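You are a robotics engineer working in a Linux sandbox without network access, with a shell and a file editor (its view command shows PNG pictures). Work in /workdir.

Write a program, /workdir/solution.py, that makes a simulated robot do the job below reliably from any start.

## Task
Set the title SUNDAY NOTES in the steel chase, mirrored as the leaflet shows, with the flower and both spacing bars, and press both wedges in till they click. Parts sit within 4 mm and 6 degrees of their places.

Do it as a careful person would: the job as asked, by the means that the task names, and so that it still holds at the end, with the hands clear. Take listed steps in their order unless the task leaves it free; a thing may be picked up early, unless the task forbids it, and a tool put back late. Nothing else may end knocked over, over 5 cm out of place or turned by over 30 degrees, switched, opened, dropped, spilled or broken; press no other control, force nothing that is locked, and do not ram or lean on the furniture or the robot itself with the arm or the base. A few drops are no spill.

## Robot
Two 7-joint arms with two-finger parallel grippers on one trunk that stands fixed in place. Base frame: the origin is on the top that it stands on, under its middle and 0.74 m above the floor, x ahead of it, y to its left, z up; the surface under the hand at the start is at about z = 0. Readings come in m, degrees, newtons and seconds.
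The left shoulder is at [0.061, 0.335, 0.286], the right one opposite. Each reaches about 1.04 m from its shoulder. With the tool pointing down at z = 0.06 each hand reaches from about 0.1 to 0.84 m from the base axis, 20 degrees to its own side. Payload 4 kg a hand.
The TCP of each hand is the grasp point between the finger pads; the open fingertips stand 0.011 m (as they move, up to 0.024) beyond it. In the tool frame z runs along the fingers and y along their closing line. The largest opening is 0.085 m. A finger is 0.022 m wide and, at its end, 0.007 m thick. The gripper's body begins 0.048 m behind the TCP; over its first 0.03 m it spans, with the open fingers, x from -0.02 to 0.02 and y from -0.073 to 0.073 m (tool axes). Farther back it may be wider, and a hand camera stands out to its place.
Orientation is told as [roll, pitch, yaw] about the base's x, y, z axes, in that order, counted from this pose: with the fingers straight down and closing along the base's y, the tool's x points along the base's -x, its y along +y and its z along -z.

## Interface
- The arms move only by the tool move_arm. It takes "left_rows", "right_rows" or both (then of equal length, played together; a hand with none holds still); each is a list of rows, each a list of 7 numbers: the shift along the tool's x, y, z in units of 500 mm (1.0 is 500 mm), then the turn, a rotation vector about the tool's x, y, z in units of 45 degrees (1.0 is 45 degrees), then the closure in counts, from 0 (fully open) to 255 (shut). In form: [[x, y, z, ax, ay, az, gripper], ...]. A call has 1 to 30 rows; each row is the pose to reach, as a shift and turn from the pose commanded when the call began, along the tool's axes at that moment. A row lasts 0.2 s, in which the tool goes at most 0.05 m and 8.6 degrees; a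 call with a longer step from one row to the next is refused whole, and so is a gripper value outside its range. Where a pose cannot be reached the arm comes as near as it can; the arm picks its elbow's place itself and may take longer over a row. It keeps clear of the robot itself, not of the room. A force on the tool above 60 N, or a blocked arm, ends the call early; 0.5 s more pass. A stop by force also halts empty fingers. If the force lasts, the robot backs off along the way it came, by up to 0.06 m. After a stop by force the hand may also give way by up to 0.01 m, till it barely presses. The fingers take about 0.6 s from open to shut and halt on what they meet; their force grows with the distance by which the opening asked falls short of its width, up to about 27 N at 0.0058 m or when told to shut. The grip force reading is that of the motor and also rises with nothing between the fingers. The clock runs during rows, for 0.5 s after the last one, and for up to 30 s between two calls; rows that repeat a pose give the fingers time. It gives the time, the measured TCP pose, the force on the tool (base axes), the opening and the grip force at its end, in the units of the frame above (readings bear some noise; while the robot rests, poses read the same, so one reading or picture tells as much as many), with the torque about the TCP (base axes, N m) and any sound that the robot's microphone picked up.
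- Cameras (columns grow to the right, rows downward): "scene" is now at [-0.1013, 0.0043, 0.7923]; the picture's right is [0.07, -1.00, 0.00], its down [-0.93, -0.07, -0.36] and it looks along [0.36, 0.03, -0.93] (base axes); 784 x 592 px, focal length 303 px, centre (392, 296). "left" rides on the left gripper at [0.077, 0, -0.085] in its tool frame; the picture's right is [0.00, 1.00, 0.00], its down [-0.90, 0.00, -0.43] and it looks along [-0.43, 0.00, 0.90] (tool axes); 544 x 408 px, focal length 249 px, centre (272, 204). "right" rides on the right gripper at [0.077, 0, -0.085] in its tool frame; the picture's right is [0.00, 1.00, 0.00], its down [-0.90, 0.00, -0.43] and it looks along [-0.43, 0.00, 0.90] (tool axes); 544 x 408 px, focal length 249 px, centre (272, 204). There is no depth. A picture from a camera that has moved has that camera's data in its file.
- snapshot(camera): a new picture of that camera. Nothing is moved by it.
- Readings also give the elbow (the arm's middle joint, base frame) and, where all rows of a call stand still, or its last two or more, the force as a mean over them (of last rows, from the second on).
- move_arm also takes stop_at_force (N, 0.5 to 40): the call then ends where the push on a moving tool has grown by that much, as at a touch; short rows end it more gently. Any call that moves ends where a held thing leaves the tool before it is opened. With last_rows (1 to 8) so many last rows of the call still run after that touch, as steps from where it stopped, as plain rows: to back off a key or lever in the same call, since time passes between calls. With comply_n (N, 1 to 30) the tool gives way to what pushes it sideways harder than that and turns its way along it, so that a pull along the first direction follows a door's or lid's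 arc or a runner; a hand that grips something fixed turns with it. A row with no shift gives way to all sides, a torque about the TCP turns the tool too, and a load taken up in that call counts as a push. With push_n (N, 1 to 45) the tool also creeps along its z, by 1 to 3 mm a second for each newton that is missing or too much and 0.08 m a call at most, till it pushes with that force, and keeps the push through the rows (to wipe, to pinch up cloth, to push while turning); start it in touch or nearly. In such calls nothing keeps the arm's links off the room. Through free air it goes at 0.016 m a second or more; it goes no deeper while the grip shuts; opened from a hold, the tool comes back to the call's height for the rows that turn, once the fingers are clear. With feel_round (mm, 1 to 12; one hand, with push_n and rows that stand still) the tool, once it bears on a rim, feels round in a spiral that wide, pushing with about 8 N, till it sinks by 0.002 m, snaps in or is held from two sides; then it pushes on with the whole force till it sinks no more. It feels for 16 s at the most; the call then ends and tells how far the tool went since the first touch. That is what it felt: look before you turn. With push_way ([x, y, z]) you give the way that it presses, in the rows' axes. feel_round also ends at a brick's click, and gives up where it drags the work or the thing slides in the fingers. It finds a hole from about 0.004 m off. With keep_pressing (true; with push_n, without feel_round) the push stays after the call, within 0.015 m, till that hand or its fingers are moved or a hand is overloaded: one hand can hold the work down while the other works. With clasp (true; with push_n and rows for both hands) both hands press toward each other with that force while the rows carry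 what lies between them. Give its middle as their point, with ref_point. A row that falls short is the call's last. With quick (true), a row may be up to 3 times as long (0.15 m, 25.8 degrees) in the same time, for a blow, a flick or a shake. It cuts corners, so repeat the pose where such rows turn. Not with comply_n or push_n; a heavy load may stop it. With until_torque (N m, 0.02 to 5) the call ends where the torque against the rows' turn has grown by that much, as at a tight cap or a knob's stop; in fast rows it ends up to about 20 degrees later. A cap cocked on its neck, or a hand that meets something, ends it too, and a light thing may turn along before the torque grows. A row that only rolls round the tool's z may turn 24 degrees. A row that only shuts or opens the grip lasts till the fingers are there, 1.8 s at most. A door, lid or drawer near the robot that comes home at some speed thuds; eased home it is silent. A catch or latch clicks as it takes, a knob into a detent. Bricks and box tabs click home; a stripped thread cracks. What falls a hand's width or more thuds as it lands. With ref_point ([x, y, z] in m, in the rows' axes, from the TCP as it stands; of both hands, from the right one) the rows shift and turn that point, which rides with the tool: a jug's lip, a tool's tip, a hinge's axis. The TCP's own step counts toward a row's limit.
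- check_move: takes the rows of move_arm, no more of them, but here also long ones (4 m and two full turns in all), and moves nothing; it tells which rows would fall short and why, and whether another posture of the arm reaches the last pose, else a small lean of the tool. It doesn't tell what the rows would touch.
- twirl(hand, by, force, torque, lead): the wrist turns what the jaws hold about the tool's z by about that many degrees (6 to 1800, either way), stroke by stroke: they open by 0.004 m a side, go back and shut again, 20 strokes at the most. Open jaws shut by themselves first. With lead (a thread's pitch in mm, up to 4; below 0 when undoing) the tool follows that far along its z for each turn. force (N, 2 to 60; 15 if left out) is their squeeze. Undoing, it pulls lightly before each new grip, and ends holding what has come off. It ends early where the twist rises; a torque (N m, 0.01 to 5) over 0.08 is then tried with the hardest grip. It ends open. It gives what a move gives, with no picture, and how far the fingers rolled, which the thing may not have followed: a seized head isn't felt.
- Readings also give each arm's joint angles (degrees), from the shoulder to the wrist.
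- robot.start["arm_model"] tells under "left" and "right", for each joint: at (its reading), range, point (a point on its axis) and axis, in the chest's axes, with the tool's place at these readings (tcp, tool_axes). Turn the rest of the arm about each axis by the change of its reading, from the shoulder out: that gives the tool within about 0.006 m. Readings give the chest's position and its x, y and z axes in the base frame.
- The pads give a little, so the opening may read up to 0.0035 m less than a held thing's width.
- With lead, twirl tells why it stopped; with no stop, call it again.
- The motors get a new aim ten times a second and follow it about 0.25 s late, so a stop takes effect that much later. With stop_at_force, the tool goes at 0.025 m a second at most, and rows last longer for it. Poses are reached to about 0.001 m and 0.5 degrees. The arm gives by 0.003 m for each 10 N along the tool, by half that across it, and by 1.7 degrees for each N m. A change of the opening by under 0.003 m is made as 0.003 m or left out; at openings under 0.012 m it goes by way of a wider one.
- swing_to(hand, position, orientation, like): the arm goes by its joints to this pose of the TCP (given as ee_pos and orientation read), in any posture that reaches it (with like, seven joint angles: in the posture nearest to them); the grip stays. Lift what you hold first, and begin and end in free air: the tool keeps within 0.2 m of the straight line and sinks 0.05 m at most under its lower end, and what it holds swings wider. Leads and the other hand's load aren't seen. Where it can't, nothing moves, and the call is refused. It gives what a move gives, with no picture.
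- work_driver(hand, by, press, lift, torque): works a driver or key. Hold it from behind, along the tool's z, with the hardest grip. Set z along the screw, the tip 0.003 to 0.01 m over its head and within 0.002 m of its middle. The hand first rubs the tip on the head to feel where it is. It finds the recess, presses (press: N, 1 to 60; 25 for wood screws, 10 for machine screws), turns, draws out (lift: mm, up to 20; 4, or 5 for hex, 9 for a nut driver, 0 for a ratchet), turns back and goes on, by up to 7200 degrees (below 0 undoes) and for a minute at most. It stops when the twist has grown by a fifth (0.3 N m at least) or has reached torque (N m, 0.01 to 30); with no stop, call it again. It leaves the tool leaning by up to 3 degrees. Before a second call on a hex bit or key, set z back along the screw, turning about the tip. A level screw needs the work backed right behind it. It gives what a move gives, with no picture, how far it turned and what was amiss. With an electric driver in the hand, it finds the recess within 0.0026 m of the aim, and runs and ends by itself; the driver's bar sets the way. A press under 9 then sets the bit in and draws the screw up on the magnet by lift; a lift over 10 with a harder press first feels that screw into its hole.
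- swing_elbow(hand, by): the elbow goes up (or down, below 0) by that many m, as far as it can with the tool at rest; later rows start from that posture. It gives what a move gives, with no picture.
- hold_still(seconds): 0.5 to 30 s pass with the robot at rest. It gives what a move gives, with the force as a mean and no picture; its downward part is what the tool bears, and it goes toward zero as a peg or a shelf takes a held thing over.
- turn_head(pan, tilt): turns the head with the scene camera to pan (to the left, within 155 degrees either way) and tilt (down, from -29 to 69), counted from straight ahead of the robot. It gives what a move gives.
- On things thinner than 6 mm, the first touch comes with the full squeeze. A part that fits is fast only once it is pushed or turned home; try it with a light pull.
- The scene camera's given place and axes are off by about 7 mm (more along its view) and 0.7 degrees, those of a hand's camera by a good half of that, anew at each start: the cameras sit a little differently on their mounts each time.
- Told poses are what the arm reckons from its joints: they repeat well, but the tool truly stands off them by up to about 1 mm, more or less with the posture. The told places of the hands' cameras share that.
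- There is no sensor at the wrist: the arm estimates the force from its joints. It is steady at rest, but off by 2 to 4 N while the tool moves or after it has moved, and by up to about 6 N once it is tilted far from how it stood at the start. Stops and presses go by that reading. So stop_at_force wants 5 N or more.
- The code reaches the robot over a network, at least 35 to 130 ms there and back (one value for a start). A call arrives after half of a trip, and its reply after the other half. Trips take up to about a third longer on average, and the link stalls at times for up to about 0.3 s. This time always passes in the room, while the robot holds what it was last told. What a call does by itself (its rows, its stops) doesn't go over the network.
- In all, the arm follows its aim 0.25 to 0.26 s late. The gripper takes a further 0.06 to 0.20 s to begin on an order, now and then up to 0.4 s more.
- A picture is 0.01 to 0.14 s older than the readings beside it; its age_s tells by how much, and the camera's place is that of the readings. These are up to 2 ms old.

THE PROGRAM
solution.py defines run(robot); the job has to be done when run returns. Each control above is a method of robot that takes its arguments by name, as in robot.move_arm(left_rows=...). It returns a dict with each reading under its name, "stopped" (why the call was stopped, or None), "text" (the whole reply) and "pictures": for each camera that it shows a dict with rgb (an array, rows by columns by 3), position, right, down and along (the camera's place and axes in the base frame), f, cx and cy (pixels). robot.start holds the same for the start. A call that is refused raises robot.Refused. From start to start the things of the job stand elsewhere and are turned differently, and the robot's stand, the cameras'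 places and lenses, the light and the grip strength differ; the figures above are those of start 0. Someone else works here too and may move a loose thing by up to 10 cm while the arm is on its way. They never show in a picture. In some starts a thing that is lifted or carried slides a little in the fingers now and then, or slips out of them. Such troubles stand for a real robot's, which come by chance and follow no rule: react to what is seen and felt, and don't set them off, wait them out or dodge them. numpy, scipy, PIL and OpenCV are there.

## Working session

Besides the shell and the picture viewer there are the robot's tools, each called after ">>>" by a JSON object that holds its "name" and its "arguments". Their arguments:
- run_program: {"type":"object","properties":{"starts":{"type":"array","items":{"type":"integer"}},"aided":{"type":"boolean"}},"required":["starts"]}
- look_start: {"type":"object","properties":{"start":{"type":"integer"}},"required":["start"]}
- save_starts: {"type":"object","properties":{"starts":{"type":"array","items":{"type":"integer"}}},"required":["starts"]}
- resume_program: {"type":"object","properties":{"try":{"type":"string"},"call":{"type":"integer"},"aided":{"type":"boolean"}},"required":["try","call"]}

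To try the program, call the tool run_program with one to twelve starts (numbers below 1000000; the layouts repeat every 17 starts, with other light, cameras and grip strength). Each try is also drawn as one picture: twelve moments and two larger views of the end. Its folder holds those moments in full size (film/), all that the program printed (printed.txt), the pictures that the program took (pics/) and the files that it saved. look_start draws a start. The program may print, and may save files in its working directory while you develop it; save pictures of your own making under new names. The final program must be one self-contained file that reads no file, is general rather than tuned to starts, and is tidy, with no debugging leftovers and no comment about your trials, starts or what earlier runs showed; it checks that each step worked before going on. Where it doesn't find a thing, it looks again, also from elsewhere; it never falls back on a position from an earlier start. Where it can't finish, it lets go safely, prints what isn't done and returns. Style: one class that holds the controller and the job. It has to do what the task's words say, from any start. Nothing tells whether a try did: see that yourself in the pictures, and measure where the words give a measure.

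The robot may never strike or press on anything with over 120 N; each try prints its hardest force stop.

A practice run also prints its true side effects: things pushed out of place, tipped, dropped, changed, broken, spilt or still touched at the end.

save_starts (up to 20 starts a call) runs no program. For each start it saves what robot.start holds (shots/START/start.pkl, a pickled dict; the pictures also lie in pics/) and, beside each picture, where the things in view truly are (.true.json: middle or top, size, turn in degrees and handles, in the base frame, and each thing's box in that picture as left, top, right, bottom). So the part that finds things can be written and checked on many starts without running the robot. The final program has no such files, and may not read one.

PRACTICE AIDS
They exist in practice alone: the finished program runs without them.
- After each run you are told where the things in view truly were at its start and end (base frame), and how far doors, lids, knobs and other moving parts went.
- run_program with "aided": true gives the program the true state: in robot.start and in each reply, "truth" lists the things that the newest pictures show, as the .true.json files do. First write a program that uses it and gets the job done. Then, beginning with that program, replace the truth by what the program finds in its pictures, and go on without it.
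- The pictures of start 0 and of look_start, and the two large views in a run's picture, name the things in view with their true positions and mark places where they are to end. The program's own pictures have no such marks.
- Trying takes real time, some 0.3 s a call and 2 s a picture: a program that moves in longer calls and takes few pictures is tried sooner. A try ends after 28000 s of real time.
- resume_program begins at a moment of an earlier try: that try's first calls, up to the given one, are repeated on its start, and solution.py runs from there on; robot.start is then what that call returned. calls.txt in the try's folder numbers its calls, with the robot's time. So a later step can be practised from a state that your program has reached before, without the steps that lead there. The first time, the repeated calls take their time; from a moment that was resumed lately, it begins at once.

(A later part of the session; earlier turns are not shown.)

```bash
cd /workdir && cat src/a_head.py src/b_geom.py src/c_plan.py
```

```text
"""Sets SUNDAY NOTES in the chase, step by step as the leaflet shows, and locks it with both wedges.

Lengths are in metres, angles in degrees, poses are 4 x 4 matrices in the base frame. The chase's own frame lies on
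the table under its middle: x points away from the red marks, y towards the leaflet. A part that sits in its place has
the same axes as the chase.
"""
from functools import cache, partial
from itertools import chain, islice, product
from types import SimpleNamespace as Record

import cv2
import numpy as np
from numpy.linalg import inv, norm
from scipy.ndimage import map_coordinates
from scipy.spatial.transform import Rotation

HANDS = ('left', 'right')

# The robot.
UPPER_ARM, FOREARM, WRIST_LENGTH, FINGER_LINK, FULL_OPENING = 0.4208, 0.3143, 0.3095, 0.0572, 0.0853
FINGER_WIDTH, ELBOW_RADIUS = 0.022, 0.062
# The elbow picks its own way: it is given this much room, and may stray so far for each degree that a joint turns.
ELBOW_ROOM, ELBOW_DRIFT = 0.02, 0.0005
LIMIT_MARGIN = (8, 4, 8, 6, 8, 3, 9)
FINGERS_DOWN = np.diag([-1.0, 1.0, -1.0, 1.0])
CAMERA_MOUNT = np.array([[0, -0.90279, -0.43009, 0.077], [1, 0, 0, 0], [0, -0.43009, 0.90279, -0.085], [0, 0, 0, 1]])
# Edges of one half of the open gripper that its camera sees (tool frame).
GRIPPER_EDGES = 1e-3 * np.array([
    [(10.79, 42.61, 7.94), (10.79, 48.49, 8.05)], [(-6.43, 42.5, 10), (6.73, 42.5, 10.04)],
    [(-10.03, 42.5, -19.43), (-9.97, 42.5, 6.2)], [(7.89, 55.67, -10.02), (7.98, 55.69, -22.21)],
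    [(11.29, 8.19, -49.4), (11.35, 14.27, -49.43)], [(10.89, 0.62, -51.12), (10.91, 6.58, -49.53)],
    [(14.13, 26, -53.46), (13.63, 31.92, -46.5)], [(8.08, 61.25, -32.36), (8.07, 65.98, -34.09)],
    [(12.05, 74.48, -39.44), (13.47, 72.44, -45.9)]])

# The chase, and the table that it is screwed to (chase frame).
POCKET, OUTSIDE, RIM, FLOOR = (0.0771, 0.05075), (0.0907, 0.0644), 0.016, 0.004
RED_MARKS = (((-0.0883, 0.0225), (-0.0801, 0.0467)), ((-0.0883, -0.0279), (-0.0801, -0.0037)))
TABLE = ((-0.72, -0.37), (0.73, 0.475))
LEAFLET_WIDTH, LEAFLET_LENGTH, LEAFLET_LEAN = 0.422, 0.308, 27

# Colours: mixes of the logarithms of red, green and blue, each relative to the table's colour.
TONES = {'light': (0.3, 0.5, 0.2), 'dark': (-0.3, -0.5, -0.2), 'red': (1, -1, 0), 'wood': (1, 0, -1),
         'blue': (-1, 0, 1), 'navy': (-1.15, -0.25, 0.9), 'paper': (-1.5, 0.5, 2)}

# The parts; '*' is the flower.
ROWS = ('SUNDAY', 'NOTES*')
NAMES = {'*': 'flower', 'bar': 'spacing bar'}
REVERSIBLE = ('O', '*', 'bar', 'wedge', 'block')
WIDTHS = {'S': 19, 'U': 23, 'N': 25, 'D': 22, 'A': 23, 'Y': 23, 'O': 23, 'T': 22, 'E': 20, '*': 26}
HALF_SIZES = {kind: 0.0005 * np.array(size) for kind, size in
              [*((kind, (width, 32, 23)) for kind, width in WIDTHS.items()),
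               ('block', (22.5, 32, 23)), ('bar', (153, 18, 14)), ('wedge', (18, 30, 34)), ('chase', (220, 170, 16))]}
RELIEF, CHAMFER = 0.0022, (0.003, 0.003, 0.008)

# The turns from standing face up to the ways in which a part whose sign does not show may rest.
RESTING_SIDES = {'block': (('y', 90), ('x', 90), ('x', 180)), 'bar': (('x', 0), ('x', 90)),
                 'wedge': (('y', 90), ('x', 90), ('x', 0), ('x', 180))}

# Parts are sought on a chart of the table; they are told apart from so many pixels a metre on.
CHART_CELL, CHART_HEIGHT, LEAST_SCALE, CLOSE_LOOK, ALL_ROUND = 0.002, 0.018, 700, 1050, 10000
LEAST_AREA, FLOWER_AREA = {'block': 2.5e-4, 'wedge': 4e-4, 'bar': 5e-4}, 5.2e-4

# Handling.
BOARD, LOWEST_TIPS, BAR_GRIP = 0.005, 0.0062, 0.007
CARRY_HEIGHT, TIPPING = 0.046, 48
VIAS = ((0, 0, 0), (0, -0.13, 0), (-0.16, -0.04, 0), (0.18, -0.04, 0), (0.11, -0.12, 0), (-0.14, 0.05, 0))
MOST_STEPS, MOST_MISHAPS = 150, 20
PARKED = np.array([0, 5, 0, 62, 0, 110, 0])


# ---------------------------------------------------------------- geometry

def frame(rot=np.eye(3), at=(0.0, 0.0, 0.0)):
    """Poses as 4 x 4 matrices; both arguments may be stacks."""
    pose = np.zeros(np.broadcast_shapes(np.shape(rot)[:-2], np.shape(at)[:-1]) + (4, 4))
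    pose[..., :3, :3], pose[..., :3, 3], pose[..., 3, 3] = rot, at, 1.0
    return pose


def shift(x=0.0, y=0.0, z=0.0):
    return frame(at=(x, y, z))


def nudge(step):
    """The pose given by a shift and a rotation vector."""
    rot = Rotation.from_rotvec(step[..., 3:].reshape(-1, 3)).as_matrix()
    return frame(rot.reshape(step.shape[:-1] + (3, 3)), step[..., :3])


def turn(axis, degrees):
    return nudge(np.multiply.outer(np.radians(degrees), np.eye(6)[3 + 'xyz'.index(axis)]))


def offset(start, end):
    """Shift and rotation vector from one pose to another, in the axes of the first."""
    step = inv(start) @ end
    vector = Rotation.from_matrix(step[..., :3, :3].reshape(-1, 3, 3)).as_rotvec()
    return np.concatenate([step[..., :3, 3], vector.reshape(step.shape[:-2] + (3,))], -1)


def apart(first, second):
    """Distance (m) and angle (degrees) between two poses."""
    step = offset(first, second)
    return norm(step[..., :3], axis=-1), np.degrees(norm(step[..., 3:], axis=-1))


def near(first, second, distance, angle):
    return bool(np.all(np.less(apart(first, second), (distance, angle))))


def yaw_of(pose):
    return np.degrees(np.arctan2(pose[1, 0], pose[0, 0]))


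def mapped(pose, points):
    """Points given in a pose's frame, in the frame around it."""
    return np.asarray(points) @ np.swapaxes(pose[..., :3, :3], -1, -2) + pose[..., None, :3, 3]


def unit(vectors):
    return vectors / np.maximum(norm(vectors, axis=-1, keepdims=True), 1e-12)


def grid(*axes):
    """All combinations of the values along some axes, as rows."""
    return np.stack(np.meshgrid(*axes, indexing='ij'), -1).reshape(-1, len(axes))


def between(start, end, count):
    """`count` even steps from one pose to another (stacks of poses give stacks of steps)."""
    shares = np.arange(1, count + 1)[:, None] / count
    return start[..., None, :, :] @ nudge(offset(start, end)[..., None, :] * shares)


def rod(start, end, radius):
    """A rod as a rounded box: (pose, half sizes, rounding)."""
    start, end = np.asarray(start), np.asarray(end)
    rot = Rotation.align_vectors([end - start], [(0, 0, 1)])[0].as_matrix()
    return frame(rot, (start + end) / 2), (0.0, 0.0, norm(end - start) / 2), radius


def gap(centres, radii, boxes):
    """Least distance between each set of spheres and a list of rounded boxes."""
    least = np.full(centres.shape[:-1], np.inf)
    for pose, half, rounding in boxes:
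        beyond = np.abs((centres - pose[:3, 3]) @ pose[:3, :3]) - half
        distance = norm(np.maximum(beyond, 0), axis=-1) + np.minimum(beyond.max(-1), 0)
        least = np.minimum(least, distance - rounding)
    return (least - radii).min(-1)


# ---------------------------------------------------------------- arm and gripper

def arm_model(start, hand):
    """An arm's joints in the base frame, from what the robot tells of them."""
    told = start['arm_model'][hand]
    chest = frame(Rotation.from_matrix(np.transpose(start['chest axes'])).as_matrix(), start['chest position'])
    axes = unit(np.array(told['axis'])) @ chest[:3, :3].T
    tool = frame(Rotation.from_matrix(np.transpose(told['tool_axes'])).as_matrix(), told['tcp'])
    limits = np.array(told['range']) + np.outer(LIMIT_MARGIN, (1, -1))
    return Record(at=np.array(told['at']), points=mapped(chest, told['point']), axes=axes, tool=chest @ tool,
                  cross=np.cross(np.eye(3), axes[:, None]), limits=limits, side=1 if hand == 'right' else -1)


def forward(arm, joints):
    """Tool poses and the joints' points and axes for (stacks of) joint angles."""
    angle = np.radians(joints - arm.at)[..., None, None]
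    spin = np.eye(3) + np.sin(angle) * arm.cross + (1 - np.cos(angle)) * (arm.cross @ arm.cross)
    links = frame(spin, arm.points - (spin @ arm.points[..., None])[..., 0])
    for joint in range(1, 7):
        links[..., joint, :, :] = links[..., joint - 1, :, :] @ links[..., joint, :, :]
    points = (links[..., :3, :3] @ arm.points[..., None])[..., 0] + links[..., :3, 3]
    return links[..., 6, :, :] @ arm.tool, points, (links[..., :3, :3] @ arm.axes[..., None])[..., 0]


def track(arm, joints, paths):
    """Joint angles along tool paths, moving the joints least as the robot does, and which paths succeed."""
    joints = np.broadcast_to(joints, (len(paths), 7))
    low, high = np.minimum(arm.limits[:, 0], joints - 1), np.maximum(arm.limits[:, 1], joints + 1)
    course, fine = [], np.ones(len(paths), bool)
    for goal in np.swapaxes(paths, 0, 1):
        for _ in range(3):
            tool, points, axes = forward(arm, joints)
            swing = np.cross(tool[:, :3, :3], goal[:, :3, :3], axis=1).sum(2) / 2
            error = np.concatenate([goal[:, :3, 3] - tool[:, :3, 3], swing], 1)
            jacobian = np.concatenate([np.cross(axes, tool[:, None, :3, 3] - points), axes], 2)
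            damped = np.swapaxes(jacobian, 1, 2) @ jacobian + 1e-5 * np.eye(6)
            step = np.degrees(jacobian @ np.linalg.solve(damped, error[..., None]))[..., 0]
            joints = joints + step / np.maximum(1, np.abs(step).max(1, keepdims=True) / 20)
        fine &= (norm(error, axis=1) < 0.003) & ((joints > low) & (joints < high)).all(1)
        course.append(joints)
    return np.stack(course, 1), fine


def zyz(rot):
    """Both sets of z-y-z Euler angles (degrees) of a stack of rotations, along a new last but one axis."""
    angles = np.degrees(np.stack([np.arctan2(rot[..., 1, 2], rot[..., 0, 2]),
                                  np.arccos(np.clip(rot[..., 2, 2], -1, 1)),
                                  np.arctan2(rot[..., 2, 1], -rot[..., 2, 0])], -1))
    return np.stack([angles, (angles * (1, -1, 1) + (360, 180, 360)) % 360 - 180], -2)


def postures(arm, goal):
    """Approximate joint angles for a tool pose, for several places of the elbow."""
    shoulder = arm.points[1]
    span = goal[:3, 3] - WRIST_LENGTH * goal[:3, 2] - shoulder
    length = norm(span)
    if not abs(UPPER_ARM - FOREARM) < length < UPPER_ARM + FOREARM:
        return np.zeros((0, 7))
    along = span / length
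    sideways = unit(np.cross(along, (0, 0, 1)))
    ahead = (UPPER_ARM ** 2 - FOREARM ** 2 + length ** 2) / (2 * length)
    swivel = np.radians(np.arange(-60, 61, 15))[:, None]
    outward = np.cos(swivel) * np.cross(sideways, along) + np.sin(swivel) * sideways
    elbow = ahead * along + np.sqrt(UPPER_ARM ** 2 - ahead ** 2) * outward
    upper, lower = unit(elbow), unit(span - elbow)
    hinge = unit(np.cross(upper, lower))
    first = zyz(np.stack([np.cross(hinge, upper), hinge, upper], -1))
    last = zyz(np.stack([np.cross(hinge, lower), hinge, lower], -2) @ goal[:3, :3] * (-1, -1, 1))
    bend = np.degrees(np.arccos(upper[0] @ lower[0]))
    joints = np.array([[*a, bend, *b] for i in range(len(swivel)) for a in first[i] for b in last[i]])
    joints[:, ::2] *= arm.side * np.array([1, -1, -1, -1])
    inside = ((joints > arm.limits[:, 0] + 2) & (joints < arm.limits[:, 1] - 2)).all(1)
    return joints[inside & (np.abs(joints[:, 2]) < 120)]


def arm_spheres(arm, joints):
    """Centres and radii of spheres that cover the outer upper arm and the forearm."""
    points = forward(arm, joints)[1][..., (1, 3, 5), :]
    weights = [(1 - t, t, 0) for t in (0.5, 0.67, 0.83)] + [(0, 1 - t, t) for t in np.linspace(0, 1, 6)]
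    return np.array(weights) @ points, np.array([0.052] * 3 + [ELBOW_RADIUS] + [0.052] * 5)


def tip_reach(opening):
    """How far the fingertips stand beyond the TCP; they travel on an arc."""
    return 0.0241 - FINGER_LINK + np.sqrt(FINGER_LINK ** 2 - ((opening - 0.012) / 2) ** 2)


def shape_of(opening, load=None):
    """Spheres (tool frame) that cover fingers, gripper, camera and wrist, and points on what the hand holds."""
    opening = load.width if load else max(opening, 0.012)
    tip, pad = tip_reach(opening), opening / 2
    half = [(x, pad + y, tip, 0) for x in (-0.011, 0, 0.011) for y in (0, 0.007)]
    half += [(x, pad + 0.0065, tip - z, 0.0065) for x in (-0.0055, 0.0055) for z in (0.012, 0.024, 0.036)]
    half += [(0, pad + 0.018, tip - 0.052, 0.017), (0, 0.053, -0.058, 0.021), (0, 0.02, -0.066, 0.022),
             (-0.038, 0.014, -0.09, 0.018), (-0.038, 0.014, -0.115, 0.018), (0.058, 0.025, -0.155, 0.026),
             (0.08, 0.008, -0.097, 0.024)]
    spheres = half + [(x, -y, z, r) for x, y, z, r in half] + [(0.045, 0, -0.105, 0.022)]
    spheres += [(0, 0, -z, 0.043) for z in (0.1, 0.14, 0.18, 0.22)] + [(0, 0, -0.265, 0.05)]
    spheres += [(*point, 0) for point in corners_of(load.kind, load.pose)] if load else []
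    return Record(centres=np.array(spheres)[:, :3], radii=np.array(spheres)[:, 3], loaded=bool(load))


def raised(tools, shape, height=CARRY_HEIGHT):
    """Tool poses, lifted if need be till hand and load are above a height."""
    lowest = (mapped(tools, shape.centres)[..., 2] - shape.radii).min(-1)
    return frame(at=np.multiply.outer(np.maximum(0, height - lowest), (0, 0, 1))) @ tools


def gripper_boxes(tool, opening):
    """What of the gripper may hide things from its camera."""
    tip, pad = tip_reach(max(opening, 0.012)), opening / 2
    boxes = [((0, 0, -0.065), (0.02, 0.075, 0.018))]
    for side in (-1, 1):
        boxes += [((0, side * (pad + 0.0075), tip - 0.019), (0.012, 0.0075, 0.02)),
                  ((0, side * (pad / 2 + 0.034), (tip - 0.085) / 2), (0.02, 0.036 - pad / 3, (tip + 0.013) / 2))]
    return [(tool @ shift(*middle), half, 0) for middle, half in boxes]


def other(hand):
    return HANDS[hand == 'left']


def effort(first, second):
    """How long the way between postures is, with 1 for a quarter turn of the shoulder."""
    return norm((first - second) * (1, 1, 1, 1, 1, 1, 0.5), axis=-1) / 90


def strain(arm, joints):
    """How awkward postures are: near the joints' ends, or with the arm twisted."""
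    room = np.minimum(joints - arm.limits[:, 0], arm.limits[:, 1] - joints).min(-1)
    return np.maximum(0, 1 - room / 20) + (joints[..., 2] / 90) ** 2 + (joints[..., 4] / 120) ** 2


# ---------------------------------------------------------------- places and grasps

def slots():
    """Kind and pose (chase frame) of every part, in the leaflet's order."""
    places, wedges = [], []
    for letters, y in zip(ROWS, (POCKET[1] - 0.016, POCKET[1] - 0.066)):
        x = POCKET[0]
        for kind in letters:
            places.append((kind, shift(x - HALF_SIZES[kind][0], y, FLOOR + HALF_SIZES[kind][2])))
            x -= 2 * HALF_SIZES[kind][0]
        places.append(('bar', shift(0, y - 0.025, FLOOR + HALF_SIZES['bar'][2])))
        wedges.append(('wedge', shift((x - POCKET[0]) / 2, y, FLOOR + HALF_SIZES['wedge'][2])))
    return places + wedges


SLOTS = slots()
HOVER = shift(z=-0.045)
STANDOFFS = [shift(x, y, -0.085) for x, y in ((-0.015, 0.04), (-0.015, -0.04), (0.02, 0.04), (0.02, -0.04), (0, 0))]
QUARTER_TURNS = frame(np.round(Rotation.create_group('O').as_matrix()))


def corners_of(kind, pose):
    """The corners of seven cross-sections of a part."""
    return mapped(pose, grid(np.linspace(-1, 1, 7), (-1, 1), (-1, 1)) * HALF_SIZES[kind])


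def grounded(kind, pose, table=0.0):
    """The pose, lifted if it would put a corner of the part into the table."""
    return shift(z=max(0, table - corners_of(kind, pose)[:, 2].min())) @ pose


def distance_to(part, new):
    """How far the middle of a new part lies outside a known one."""
    return gap(new.pose[None, :3, 3], 0, [(part.pose, HALF_SIZES[part.kind], 0)])


def loose(kind, pose):
    """A part that is thought to lie at a pose, but has not been seen well there."""
    return Record(kind=kind, pose=pose, sure=False, quality=0, looks=0, fails=0)


def boxes_of(parts):
    return [(part.pose, HALF_SIZES[part.kind], 0) for part in parts]


def twins(kind, pose):
    """The poses in which a part looks the same."""
    return [pose, pose @ turn('z', 180)] if kind in REVERSIBLE else [pose]


def face_up(part):
    return part.pose[2, 2] > 0.7


def upright_frames(pose):
    """The four frames in a part that are square to it and whose z axis points up."""
    return QUARTER_TURNS[np.argsort(-(pose @ QUARTER_TURNS)[:, 2, 2])[:4]]


def grasps_on(kind, box, leans, low, limit=0.011, cost=0.0):
    """Grasps that close along the y axis of a frame in a part, with the fingers leaning to point along its x axis.

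    The fingers' lowest corner is `low` above the part's bottom, and their tips no farther than `limit` along x.
    """
    half = np.abs(box[:3, :3].T) @ HALF_SIZES[kind]
    for lean in leans:
        dip = FINGER_WIDTH / 2 * np.sin(np.radians(lean))
        tips = box @ shift(min(dip, limit), 0, low - half[2] + abs(dip)) @ turn('y', -lean)
        for spin in (0, 180):
            pose = tips @ turn('z', spin) @ FINGERS_DOWN @ shift(z=-tip_reach(2 * half[1]))
            yield Record(pose=pose, width=2 * half[1], box=box, cost=cost + abs(lean) / 40)


def setting_grasps(kind, slot):
    """Grasps with which the fingers stay clear of the rim and of the neighbours when a part goes into its slot."""
    grasps = []
    for lean, room in ((0, 0.002), (10, 0.002), (-10, 0.003), (20, 0.001), (-20, 0.002)):
        if kind == 'bar':
            grasps += grasps_on(kind, np.eye(4), [lean], BAR_GRIP, 0.00022 * min(lean, 5) - 0.0735, abs(lean) / 40)
        else:
            low, room = (0.019, 0.001) if kind == 'wedge' else (0.013 if slot[1, 3] > 0 else 0.0148, room)
            grasps += grasps_on(kind, np.eye(4), [lean], low, HALF_SIZES[kind][0] - FINGER_WIDTH / 2 - room)
    return grasps


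def moving_grasps(kind, pose):
    """Grasps for taking a part from where it lies to somewhere better, askew ones included."""
    grasps = []
    for box in upright_frames(pose):
        half = np.abs(box[:3, :3].T) @ HALF_SIZES[kind]
        if half[1] < 0.03:
            deep, shallow = max(LOWEST_TIPS, 2 * half[2] - 0.016), 2 * half[2] - 0.007
            grasps += grasps_on(kind, box, (0, 15, 30, 45, 60), deep)
            grasps += grasps_on(kind, box, (0, 15), shallow, cost=0.6)
            grasps += grasps_on(kind, box, (0, 20, -20), shallow, -0.07 if kind == 'bar' else -0.004, 1.5)
            for skew in (12, -12, 24, -24):
                for grasp in grasps_on(kind, box, (45, 60), deep, cost=1 + abs(skew) / 12):
                    grasp.pose = box @ turn('z', skew) @ inv(box) @ grasp.pose
                    grasps.append(grasp)
    return grasps


def rolling_grasps(kind, pose):
    """Grasps with which a part can be rolled by a quarter turn, towards standing face up."""
    grasps = []
    for box in upright_frames(pose):
        half = np.abs(box[:3, :3].T) @ HALF_SIZES[kind]
        if half[1] < 0.03 and (box[2, 0] < -0.5 or (box[2, 2] < -0.5 and abs(box[1, 1]) > 0.5)):
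            for lean in (35, 55):
                limit = half[0] - LOWEST_TIPS - FINGER_WIDTH / 2 * np.cos(np.radians(lean))
                grasps += grasps_on(kind, box, [lean], LOWEST_TIPS, limit)
    return grasps


def tipping_grasps(pose):
    """Grasps on a bar that lies on its side, each with the tool's pose that leans it over one of its lower edges."""
    for box in upright_frames(pose):
        for grasp in grasps_on('bar', box, [0], 0.0125) if abs(box[0, 0]) > 0.5 else ():
            edge = box @ shift(0, *HALF_SIZES['bar'][:0:-1] * (1, -1))
            grasp.tipped = edge @ turn('x', -TIPPING) @ inv(edge) @ grasp.pose
            yield grasp


def dragging_grasps(kind, pose):
    """Places for the shut fingers on top of a part."""
    for box, y in product(upright_frames(pose), (0, 0.005, -0.005)):
        top = box @ shift(0, y, np.abs(box[:3, 2]) @ HALF_SIZES[kind])
        yield Record(pose=top @ FINGERS_DOWN @ shift(z=-tip_reach(0.012)), top=top, width=0.0, cost=100 * abs(y))


def squared(part_in_tool):
    """How a part lies in the hand once the fingers have centred it and turned it parallel to themselves."""
    across = part_in_tool[:3, np.abs(part_in_tool[1, :3]).argmax()]
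    rot = Rotation.align_vectors([(0, np.sign(across[1]), 0)], [across])[0].as_matrix()
    return frame(rot @ part_in_tool[:3, :3], part_in_tool[:3, 3] * (1, 0, 1))


def slanted(x, y, left, right):
    """A bar's pose in its slot's frame, from its shift and the heights of its ends in millimetres."""
    slope = np.degrees(np.arcsin((left - right) / (2000 * HALF_SIZES['bar'][0])))
    return shift(*0.001 * np.array([x, y, (left + right) / 2])) @ turn('y', slope)


def way_in(kind):
    """A part's way into its slot (slot frame).

    A block goes down at some distance, against the far side, and then up to its neighbour without pressing on it,
    since a row with an open side buckles.
    """
    if kind == 'bar':
        return np.array([slanted(-4, -8, 36, 36), slanted(0.8, 0, 6.5, 0)])
    if kind == 'wedge':
        return frame(at=0.001 * np.array([(-0.2, 0, 30), (-0.2, 0, 24), (-0.2, 0, 1)]))
    return frame(at=0.001 * np.array([(-5, -4, 33), (-5, -4, 20), (-5, -4, 1), (-5, 1.2, 1), (-0.5, 0.3, 0.8)]))
```

View /workdir/runs/062_start8470/film.png

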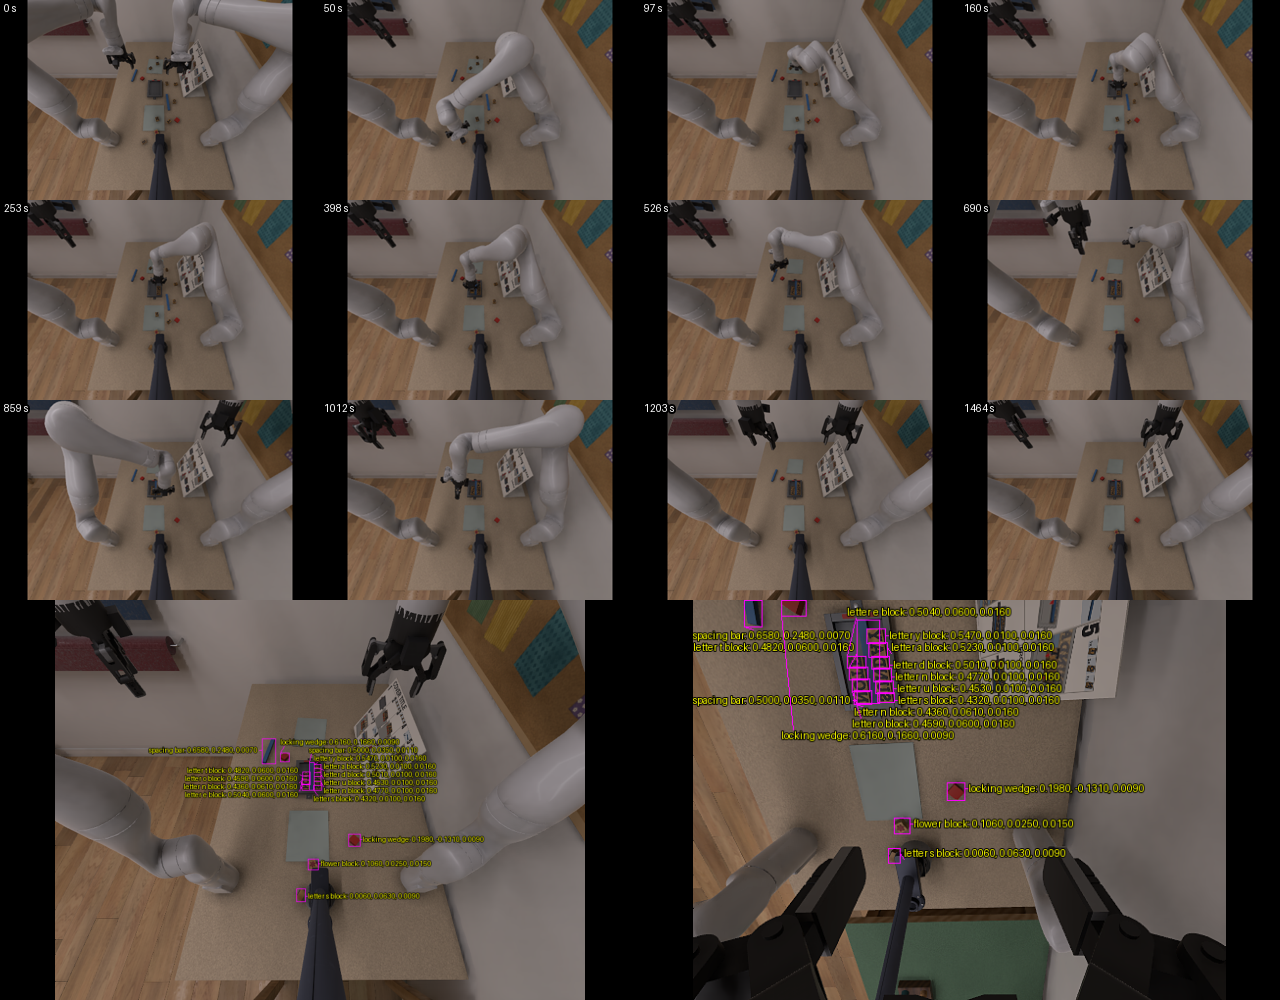

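```bash
cd /workdir && ls runs/062_start8470/pics | grep png | tr '\n' ' '; echo; sed -n 150,420p runs/062_start8470/calls.txt | awk '{printf "%s:%s:%s ", $1,$2,substr($4,1,2)}'; echo; cat dev/t60.py; cat dev/lib.py; cat dev/trace.py | head -80
```

```text
000_left.png 000_right.png 000_scene.png 004_scene.png 008_left.png 013_right.png 017_right.png 021_right.png 024_right.png 028_right.png 032_right.png 035_right.png 038_right.png 051_right.png 056_right.png 060_right.png 064_right.png 066_right.png 079_right.png 083_right.png 087_right.png 089_right.png 097_right.png 107_right.png 110_right.png 114_right.png 116_right.png 124_right.png 133_right.png 136_right.png 138_right.png 151_right.png 153_right.png 161_right.png 169_right.png 173_right.png 175_right.png 191_right.png 193_right.png 202_right.png 211_right.png 214_right.png 216_right.png 230_right.png 232_right.png 240_right.png 249_right.png 252_right.png 254_right.png 263_right.png 271_right.png 274_right.png 278_right.png 280_right.png 287_right.png 301_right.png 304_right.png 308_right.png 311_right.png 314_right.png 316_right.png 324_right.png 332_right.png 335_right.png 337_right.png 346_right.png 354_right.png 357_right.png 359_right.png 368_right.png 376_right.png 380_right.png 383_right.png 385_right.png 392_right.png 400_right.png 405_scene.png 408_right.png 411_right.png 414_right.png 417_right.png 421_right.png 424_right.png 427_right.png 432_left.png 435_left.png 439_left.png 442_left.png 446_left.png 449_left.png 452_left.png 456_left.png 460_left.png 466_right.png 473_left.png 476_left.png 483_right.png 490_left.png 494_left.png 504_right.png 511_left.png 518_right.png 530_scene.png 533_right.png 536_right.png 539_right.png 542_right.png 545_right.png 548_right.png 551_right.png 557_left.png 560_left.png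 564_left.png 568_left.png 571_left.png 574_left.png 577_left.png 582_left.png 585_left.png 588_left.png 595_right.png 598_right.png 600_right.png 610_scene.png 613_right.png 616_right.png 619_right.png 622_right.png 625_right.png 628_right.png 631_right.png 636_left.png 640_left.png 643_left.png 646_left.png 650_left.png 653_left.png 656_left.png 659_left.png 663_left.png 669_right.png 672_right.png 676_right.png 681_left.png 687_right.png 693_left.png 698_left.png 701_left.png 705_left.png 713_right.png 720_left.png 734_right.png 747_left.png 756_scene.png 759_left.png 762_left.png 765_left.png 768_left.png 771_left.png 774_left.png 777_left.png 780_left.png 783_left.png 786_left.png 789_left.png 794_left.png 800_right.png 804_right.png 807_right.png 811_right.png 814_right.png 818_right.png 824_left.png 828_left.png 832_left.png 837_left.png 852_right.png 859_left.png 871_right.png 884_left.png 889_left.png 
150:212.6:mo 151:213.8:mo 152:214.9:mo 153:215.4:ch 154:220.1:mo 155:220.9:mo 156:222.3:mo 157:223.9:mo 158:225.1:mo 159:226.3:mo 160:226.8:ch 161:231.4:mo 162:231.5:sn 163:232.9:mo 164:233.0:sn 165:233.9:mo 166:235.7:mo 167:237.6:mo 168:238.7:mo 169:238.8:ch 170:243.4:mo 171:244.2:mo 172:244.4:sn 173:246.1:mo 174:248.1:mo 175:249.2:mo 176:250.2:mo 177:251.4:mo 178:252.6:mo 179:253.4:mo 180:253.5:sn 181:256.1:ch 182:258.2:mo 183:258.4:sn 184:259.9:mo 185:260.0:sn 186:260.9:mo 187:262.8:mo 188:264.2:mo 189:265.2:mo 190:265.6:ch 191:269.8:mo 192:271.2:mo 193:272.9:mo 194:274.1:mo 195:275.3:mo 196:275.9:ch 197:280.5:mo 198:280.6:sn 199:282.6:mo 200:282.7:sn 201:283.6:mo 202:285.4:mo 203:286.8:mo 204:287.9:mo 205:288.0:ch 206:292.6:mo 207:292.8:sn 208:294.6:mo 209:296.6:mo 210:297.6:mo 211:298.6:mo 212:299.8:mo 213:301.0:mo 214:301.9:mo 215:302.0:sn 216:302.6:ch 217:306.4:mo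 218:306.5:sn 219:309.2:mo 220:309.3:sn 221:310.4:mo 222:312.4:mo 223:313.8:mo 224:314.8:mo 225:314.9:ch 226:319.6:mo 227:322.2:mo 228:322.3:sn 229:323.9:mo 230:325.9:mo 231:326.9:mo 232:327.9:mo 233:329.1:mo 234:330.1:mo 235:331.0:mo 236:331.1:sn 237:332.0:ch 238:335.9:mo 239:336.0:sn 240:337.5:ch 241:341.3:mo 242:341.4:sn 243:343.0:mo 244:343.1:sn 245:344.0:mo 246:346.0:mo 247:347.4:mo 248:348.4:mo 249:348.6:ch 250:352.2:mo 251:352.3:sn 252:353.8:mo 253:355.2:mo 254:356.2:mo 255:357.8:mo 256:358.6:mo 257:359.6:mo 258:360.4:mo 259:363.1:mo 260:364.5:mo 261:365.7:mo 262:366.9:mo 263:367.8:mo 264:367.9:sn 265:368.7:ch 266:372.7:mo 267:372.8:sn 268:374.3:ch 269:377.7:mo 270:377.8:sn 271:379.1:ch 272:381.3:mo 273:381.4:sn 274:382.5:ch 275:386.3:mo 276:386.4:sn 277:388.1:mo 278:388.2:sn 279:389.1:mo 280:390.9:mo 281:392.3:mo 282:393.3:mo 283:393.5:ch 284:398.1:mo 285:398.2:sn 286:400.0:mo 287:402.0:mo 288:403.0:mo 289:404.1:mo 290:405.3:mo 291:406.5:mo 292:407.3:mo 293:407.4:sn 294:408.4:ch 295:412.3:mo 296:412.4:sn 297:414.1:mo 298:414.2:sn 299:415.1:mo 300:417.1:mo 301:418.5:mo 302:419.5:mo 303:419.7:ch 304:424.4:mo 305:425.2:mo 306:425.3:sn 307:427.0:mo 308:429.1:mo 309:430.2:mo 310:431.2:mo 311:432.6:mo 312:433.8:mo 313:434.8:mo 314:434.9:sn 315:435.4:ch 316:439.1:mo 317:439.2:sn 318:440.6:mo 319:440.7:sn 320:441.7:mo 321:443.7:mo 322:445.1:mo 323:446.2:mo 324:446.3:ch 325:450.9:mo 326:452.8:mo 327:452.9:sn 328:454.6:mo 329:456.6:mo 330:457.6:mo 331:458.6:mo 332:459.9:mo 333:461.2:mo 334:462.0:mo 335:462.1:sn 336:462.9:ch 337:468.0:mo 338:468.1:sn 339:469.1:ch 340:471.7:mo 341:471.8:sn 342:473.8:mo 343:473.9:sn 344:475.0:mo 345:477.0:mo 346:478.2:mo 347:479.2:mo 348:479.4:ch 349:482.8:mo 350:482.9:sn 351:484.6:mo 352:486.7:mo 353:487.7:mo 354:488.7:mo 355:489.9:mo 356:491.1:mo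 357:491.9:mo 358:492.0:sn 359:493.2:mo 360:495.6:sw 361:498.1:sw 362:498.2:sn 363:503.3:ch 364:507.1:mo 365:507.2:sn 366:508.8:ch 367:511.1:mo 368:511.2:sn 369:514.4:ch 370:517.8:mo 371:517.9:sn 372:519.2:ch 373:521.5:mo 374:521.5:sn 375:522.6:ch 376:526.0:mo 377:526.2:sn 378:527.5:ch 379:531.0:mo 380:531.1:sn 381:533.3:ch 382:536.9:mo 383:537.0:sn 384:540.1:sw 385:540.3:ch 386:545.1:mo 387:547.0:mo 388:547.1:sn 389:548.1:ch 390:551.5:mo 391:551.6:sn 392:552.7:ch 393:557.3:mo 394:557.4:sn 395:559.0:ch 396:562.5:mo 397:562.6:sn 398:563.6:ch 399:568.2:mo 400:571.4:mo 401:571.5:sn 402:572.3:ch 403:575.7:mo 404:575.8:sn 405:577.1:ch 406:581.7:mo 407:581.9:sn 408:583.6:ch 409:588.2:mo 410:588.3:sn 411:589.7:ch 412:594.5:mo 413:596.3:mo 414:596.4:sn 415:599.7:sw 416:602.0:sw 417:602.1:ch 418:607.0:mo 419:608.8:mo 420:609.0:sn 
import sys,glob,json,cv2,numpy as np
tiles=[]
for r in sorted(glob.glob(f'/workdir/runs/{sys.argv[1]}_*')):
    fs=sorted(f for f in glob.glob(r+'/pics/*.png')+glob.glob(r+'/pics/*.jpg') if 'scene' not in f)
    im=cv2.imread(fs[-1]); b,g,rr=[im[...,i].astype(float)+5 for i in range(3)]
    m=(np.log(b/rr)>0.35)&(b>40)
    n,lab,st,c=cv2.connectedComponentsWithStats(m.astype(np.uint8)); k=np.argsort(-st[1:,4])[:2]+1
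    cx,cy=c[k].mean(0)
    t=cv2.getRectSubPix(im,(330,300),(float(cx),float(cy))); t=cv2.resize(t,(440,400),interpolation=cv2.INTER_CUBIC)
    t=np.clip(t*(120/np.median(t)),0,255).astype(np.uint8)
    cv2.putText(t,r.split('start')[-1],(5,22),0,0.8,(0,255,255),2); tiles.append(t)
while len(tiles)%4: tiles.append(tiles[0]*0)
cv2.imwrite('/workdir/dev/m1.png',np.vstack([np.hstack(tiles[i:i+4]) for i in range(0,len(tiles),4)]))
import pickle, json, glob, sys, time
for f in sorted(glob.glob('/workdir/src/[a-d]_*.py')): exec(compile(open(f).read(),f,'exec'))
np.set_printoptions(suppress=True,linewidth=170,precision=4)
def shot(s): return pickle.load(open(f'/workdir/shots/{s}/start.pkl','rb'))
def draw(im,view,pts,col=(0,255,0),sc=1):
    for p in project(view,pts): cv2.circle(im,tuple(np.round((p+0.5)*sc-0.5).astype(int).tolist()),1 if sc>1 else 0,col,-1)
import pickle, time, traceback, os
np.set_printoptions(suppress=True,linewidth=200,precision=1)
TN={'letter %s block'%k.lower():k for k in WIDTHS}; TN.update({'flower block':'*','spacing bar':'bar','locking wedge':'wedge'})
LOG=open('trace.txt','w')
def log(*a): print(*a,file=LOG,flush=True)
LAST=[0]; FITS=[]
def fit_part(*a,_f=fit_part,**k):
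    LAST[0]=_f(*a,**k); FITS.append(LAST[0]); return LAST[0]
class Dev(Typesetter):
    n=0; views=[]; clicks=0
    def t(self): return '%4.0f'%self.state['time_s']
    def call(self,name,**k):
        r=super().call(name,**k)
        extra={key:v for key,v in self.state.items() if 'hear' in key}
        if 'push_n' in k: h=[x for x in HANDS if x+'_rows' in k][0]; log(self.t(),'   push',k.get('push_n'),'z %.1f'%(1e3*self.state[h+'_ee_pos'][2]),np.array(self.state[h+'_force']),'lean %.0f'%np.degrees(np.arccos(min(1,-self.tool(h)[2,2]))))
        if r or extra: log(self.t(),'   !',name,(r or '')[:70],extra or '')
        self.clicks+='snap' in str(extra)
        for key in extra: del self.state[key]
        return r
    def view(self,camera,picture=None):
        v=super().view(camera,picture)
        if picture is None: self.n+=1; picture=self.state['pictures'][camera]
        v.n=self.n
        pickle.dump(dict(pic=picture,pose=v.pose,tool=getattr(v,'tool',None),cover=v.cover,colour=self.colours[camera],chase=self.chase,leaflet=self.leaflet,seated=self.seated,parts=self.parts,load=self.load,camera=camera),open('v%03d.pkl'%self.n,'wb'))
        return v
    def rel(self,pose): return (inv(self.chase)@pose)[:3,3]*1e3
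    def notice(self,view):
        super().notice(view); log(self.t(),'  v%d:'%view.n,' '.join(p.kind+('' if p.sure else '?') for p in self.parts))
    def examine(self,part):
        log(self.t(),'examine',part.kind,self.rel(part.pose),part.looks); super().examine(part)
    def puzzle_out(self,part,view):
        n=self.n; a=(part.kind,part.pose.copy()); c=time.process_time(); super().puzzle_out(part,view); tr=self.truth(view.camera,part)
        pickle.dump(dict(views=list(range(n,self.n+1)),kind=a[0],pose=a[1],known=[p for p in self.parts if p.sure and p is not part],truth=tr),open('p%03d.pkl'%n,'wb'))
        log(self.t(),'  PUZZLE v%d-%d'%(n,self.n),a[0],'->',part.kind,part.quality==ALL_ROUND,self.rel(part.pose),np.round(part.pose[2,:3],2).tolist(),'tilt %.0f'%np.degrees(np.arccos(part.pose[2,2].clip(-1,1))),tr and ('true',TN[tr['name']],self.rel(shift(*tr['centre'])),round(tr['tilt'])),'cpu %.0f'%(time.process_time()-c))
    def truth(self,camera,part):
        t=[x for x in self.state.get('truth') or [] if x['name'] in TN and colour_of(TN[x['name']])==colour_of(part.kind)]
        return min(t,key=lambda x:norm(x['centre']-part.pose[:3,3]),default=None)
    def swing(self,hand,stops):
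        t=self.state['time_s']; super().swing(hand,stops); log(self.t(),'  swing','LOADED' if self.load[hand] else '',hand,'%.0f s'%(self.state['time_s']-t))
    def take(self,part,hold):
        g=hold.pose@hold.grasp.pose
        log(self.t(),'take',part.kind,hold.hand,self.rel(part.pose),hold.purpose.upper(),'lean %.0f cost %.1f'%(np.degrees(np.arccos(min(1,-g[2,2]))),hold.cost))
        r=super().take(part,hold)
        log(self.t(),'  taken',r,'v%d'%self.n,part.pose[:3,3]*1e3,'tilt %.1f'%np.degrees(np.arccos(min(1,np.abs(part.pose[2,:3]).max()))),'width %.1f'%(1e3*self.state[hold.hand+'_grip_width'])); return r
    def drag(self,part,hold):
        a=self.rel(part.pose); super().drag(part,hold); self.state={**self.state,**self.robot.snapshot(camera=hold.hand)}; tr=self.truth(hold.hand,part)
        log(self.t(),'DRAG',part.kind,hold.hand,a,'->',self.rel(part.pose),'true',tr and (self.rel(shift(*tr['centre'])),tr['tilt']))
    def put_aside(self,hand,*a):
        super().put_aside(hand,*a); log(self.t(),'  put aside',self.rel(self.parts[-1].pose))
    def measure_load(self,hand,view):
        a=self.load[hand].pose; super().measure_load(hand,view); o=offset(a,self.load[hand].pose); log(self.t(),'  v%d load moved'%view.n,o[:3]*1e3,np.degrees(o[3:]))
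    def fit_chase(self,view,pose,*b):
        r=super().fit_chase(view,pose,*b); o=offset(pose,r); log(self.t(),'  v%d chase'%view.n,o[:3]*1e3,'%.2f'%np.degrees(o[5])); return r
    def move(self,hand,corners,*a,**k):
        r=super().move(hand,corners,*a,**k); l=self.load[hand]
        if r and 'short' in r: log('     short:',offset(corners[-1],self.tool(hand))[:3]*1e3,self.joints(hand),np.array(self.state[hand+'_force']),[(k,str(v)[:150]) for k,v in self.state.items() if k not in self.robot.start and not any(w in k for w in ('taken','allow','mean','stopped in'))])
        if l and k.get('stop_at_force')==15 and l.kind in ('bar','wedge'):
            o=offset(self.chase@SLOTS[self.seated][1],self.tool(hand)@l.pose); log(self.t(),'    at',o[:3]*1e3,np.degrees(o[3:]),'force',np.array(self.state[hand+'_force'])@self.chase[:3,:3])
        return r
    def let_go(self,hand,spare):
        f=np.array(self.state[hand+'_force']); p=super().let_go(hand,spare); o=offset(self.chase@SLOTS[self.seated][1],p.pose)
        if norm(o[:3])<0.02: log(self.t(),'  let go',o[:3]*1e3,np.degrees(o[3:]),'force',f@self.chase[:3,:3])
        return p
    def inspect(self):
        self.quiet=[]; n=self.seated; super().inspect(); q=np.array(self.quiet or [[0]*4]); self.quiet=None
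        log(self.t(),'inspect v%d'%self.n,n,'->',self.seated,self.astray,'worst mm %.1f yaw %.1f'%tuple(q[:,:2].max(0)),'share %.2f match %.2f'%tuple(q[:,2:].min(0)))
    def feel(self,hand,seat,goal):
        r=super().feel(hand,seat,goal); log(self.t(),'    felt',r[:3,3]*1e3,'%.2f'%yaw_of(r),'force',np.array(self.state[hand+'_force'])@self.chase[:3,:3]); return r
    quiet=None
    def sits(self,view,index):
        kind,slot=SLOTS[index]; FITS.clear(); r=super().sits(view,index); p,s=FITS[0] if FITS else LAST[0]
        if kind not in OUTLINES:
            if self.quiet is None or (kind=='bar' and not r): log(self.t(),'  v%d sits'%view.n,kind,r)
            return r
        if self.quiet is not None: o=offset(self.chase@slot,p); self.quiet.append((1e3*norm(o[:3]),abs(np.degrees(o[5])),s,sign_match(view,kind,p))); return r
        o=offset(self.chase@slot,p); log(self.t(),'  v%d sits'%view.n,kind,r,o[:3]*1e3,np.degrees(o[3:]),round(s,2),'%.2f'%sign_match(view,kind,p) if kind in OUTLINES else ''); return r
    def attempt(self,step,*a):
        def s(*a):
            try: step(*a)
            except Exception:
```

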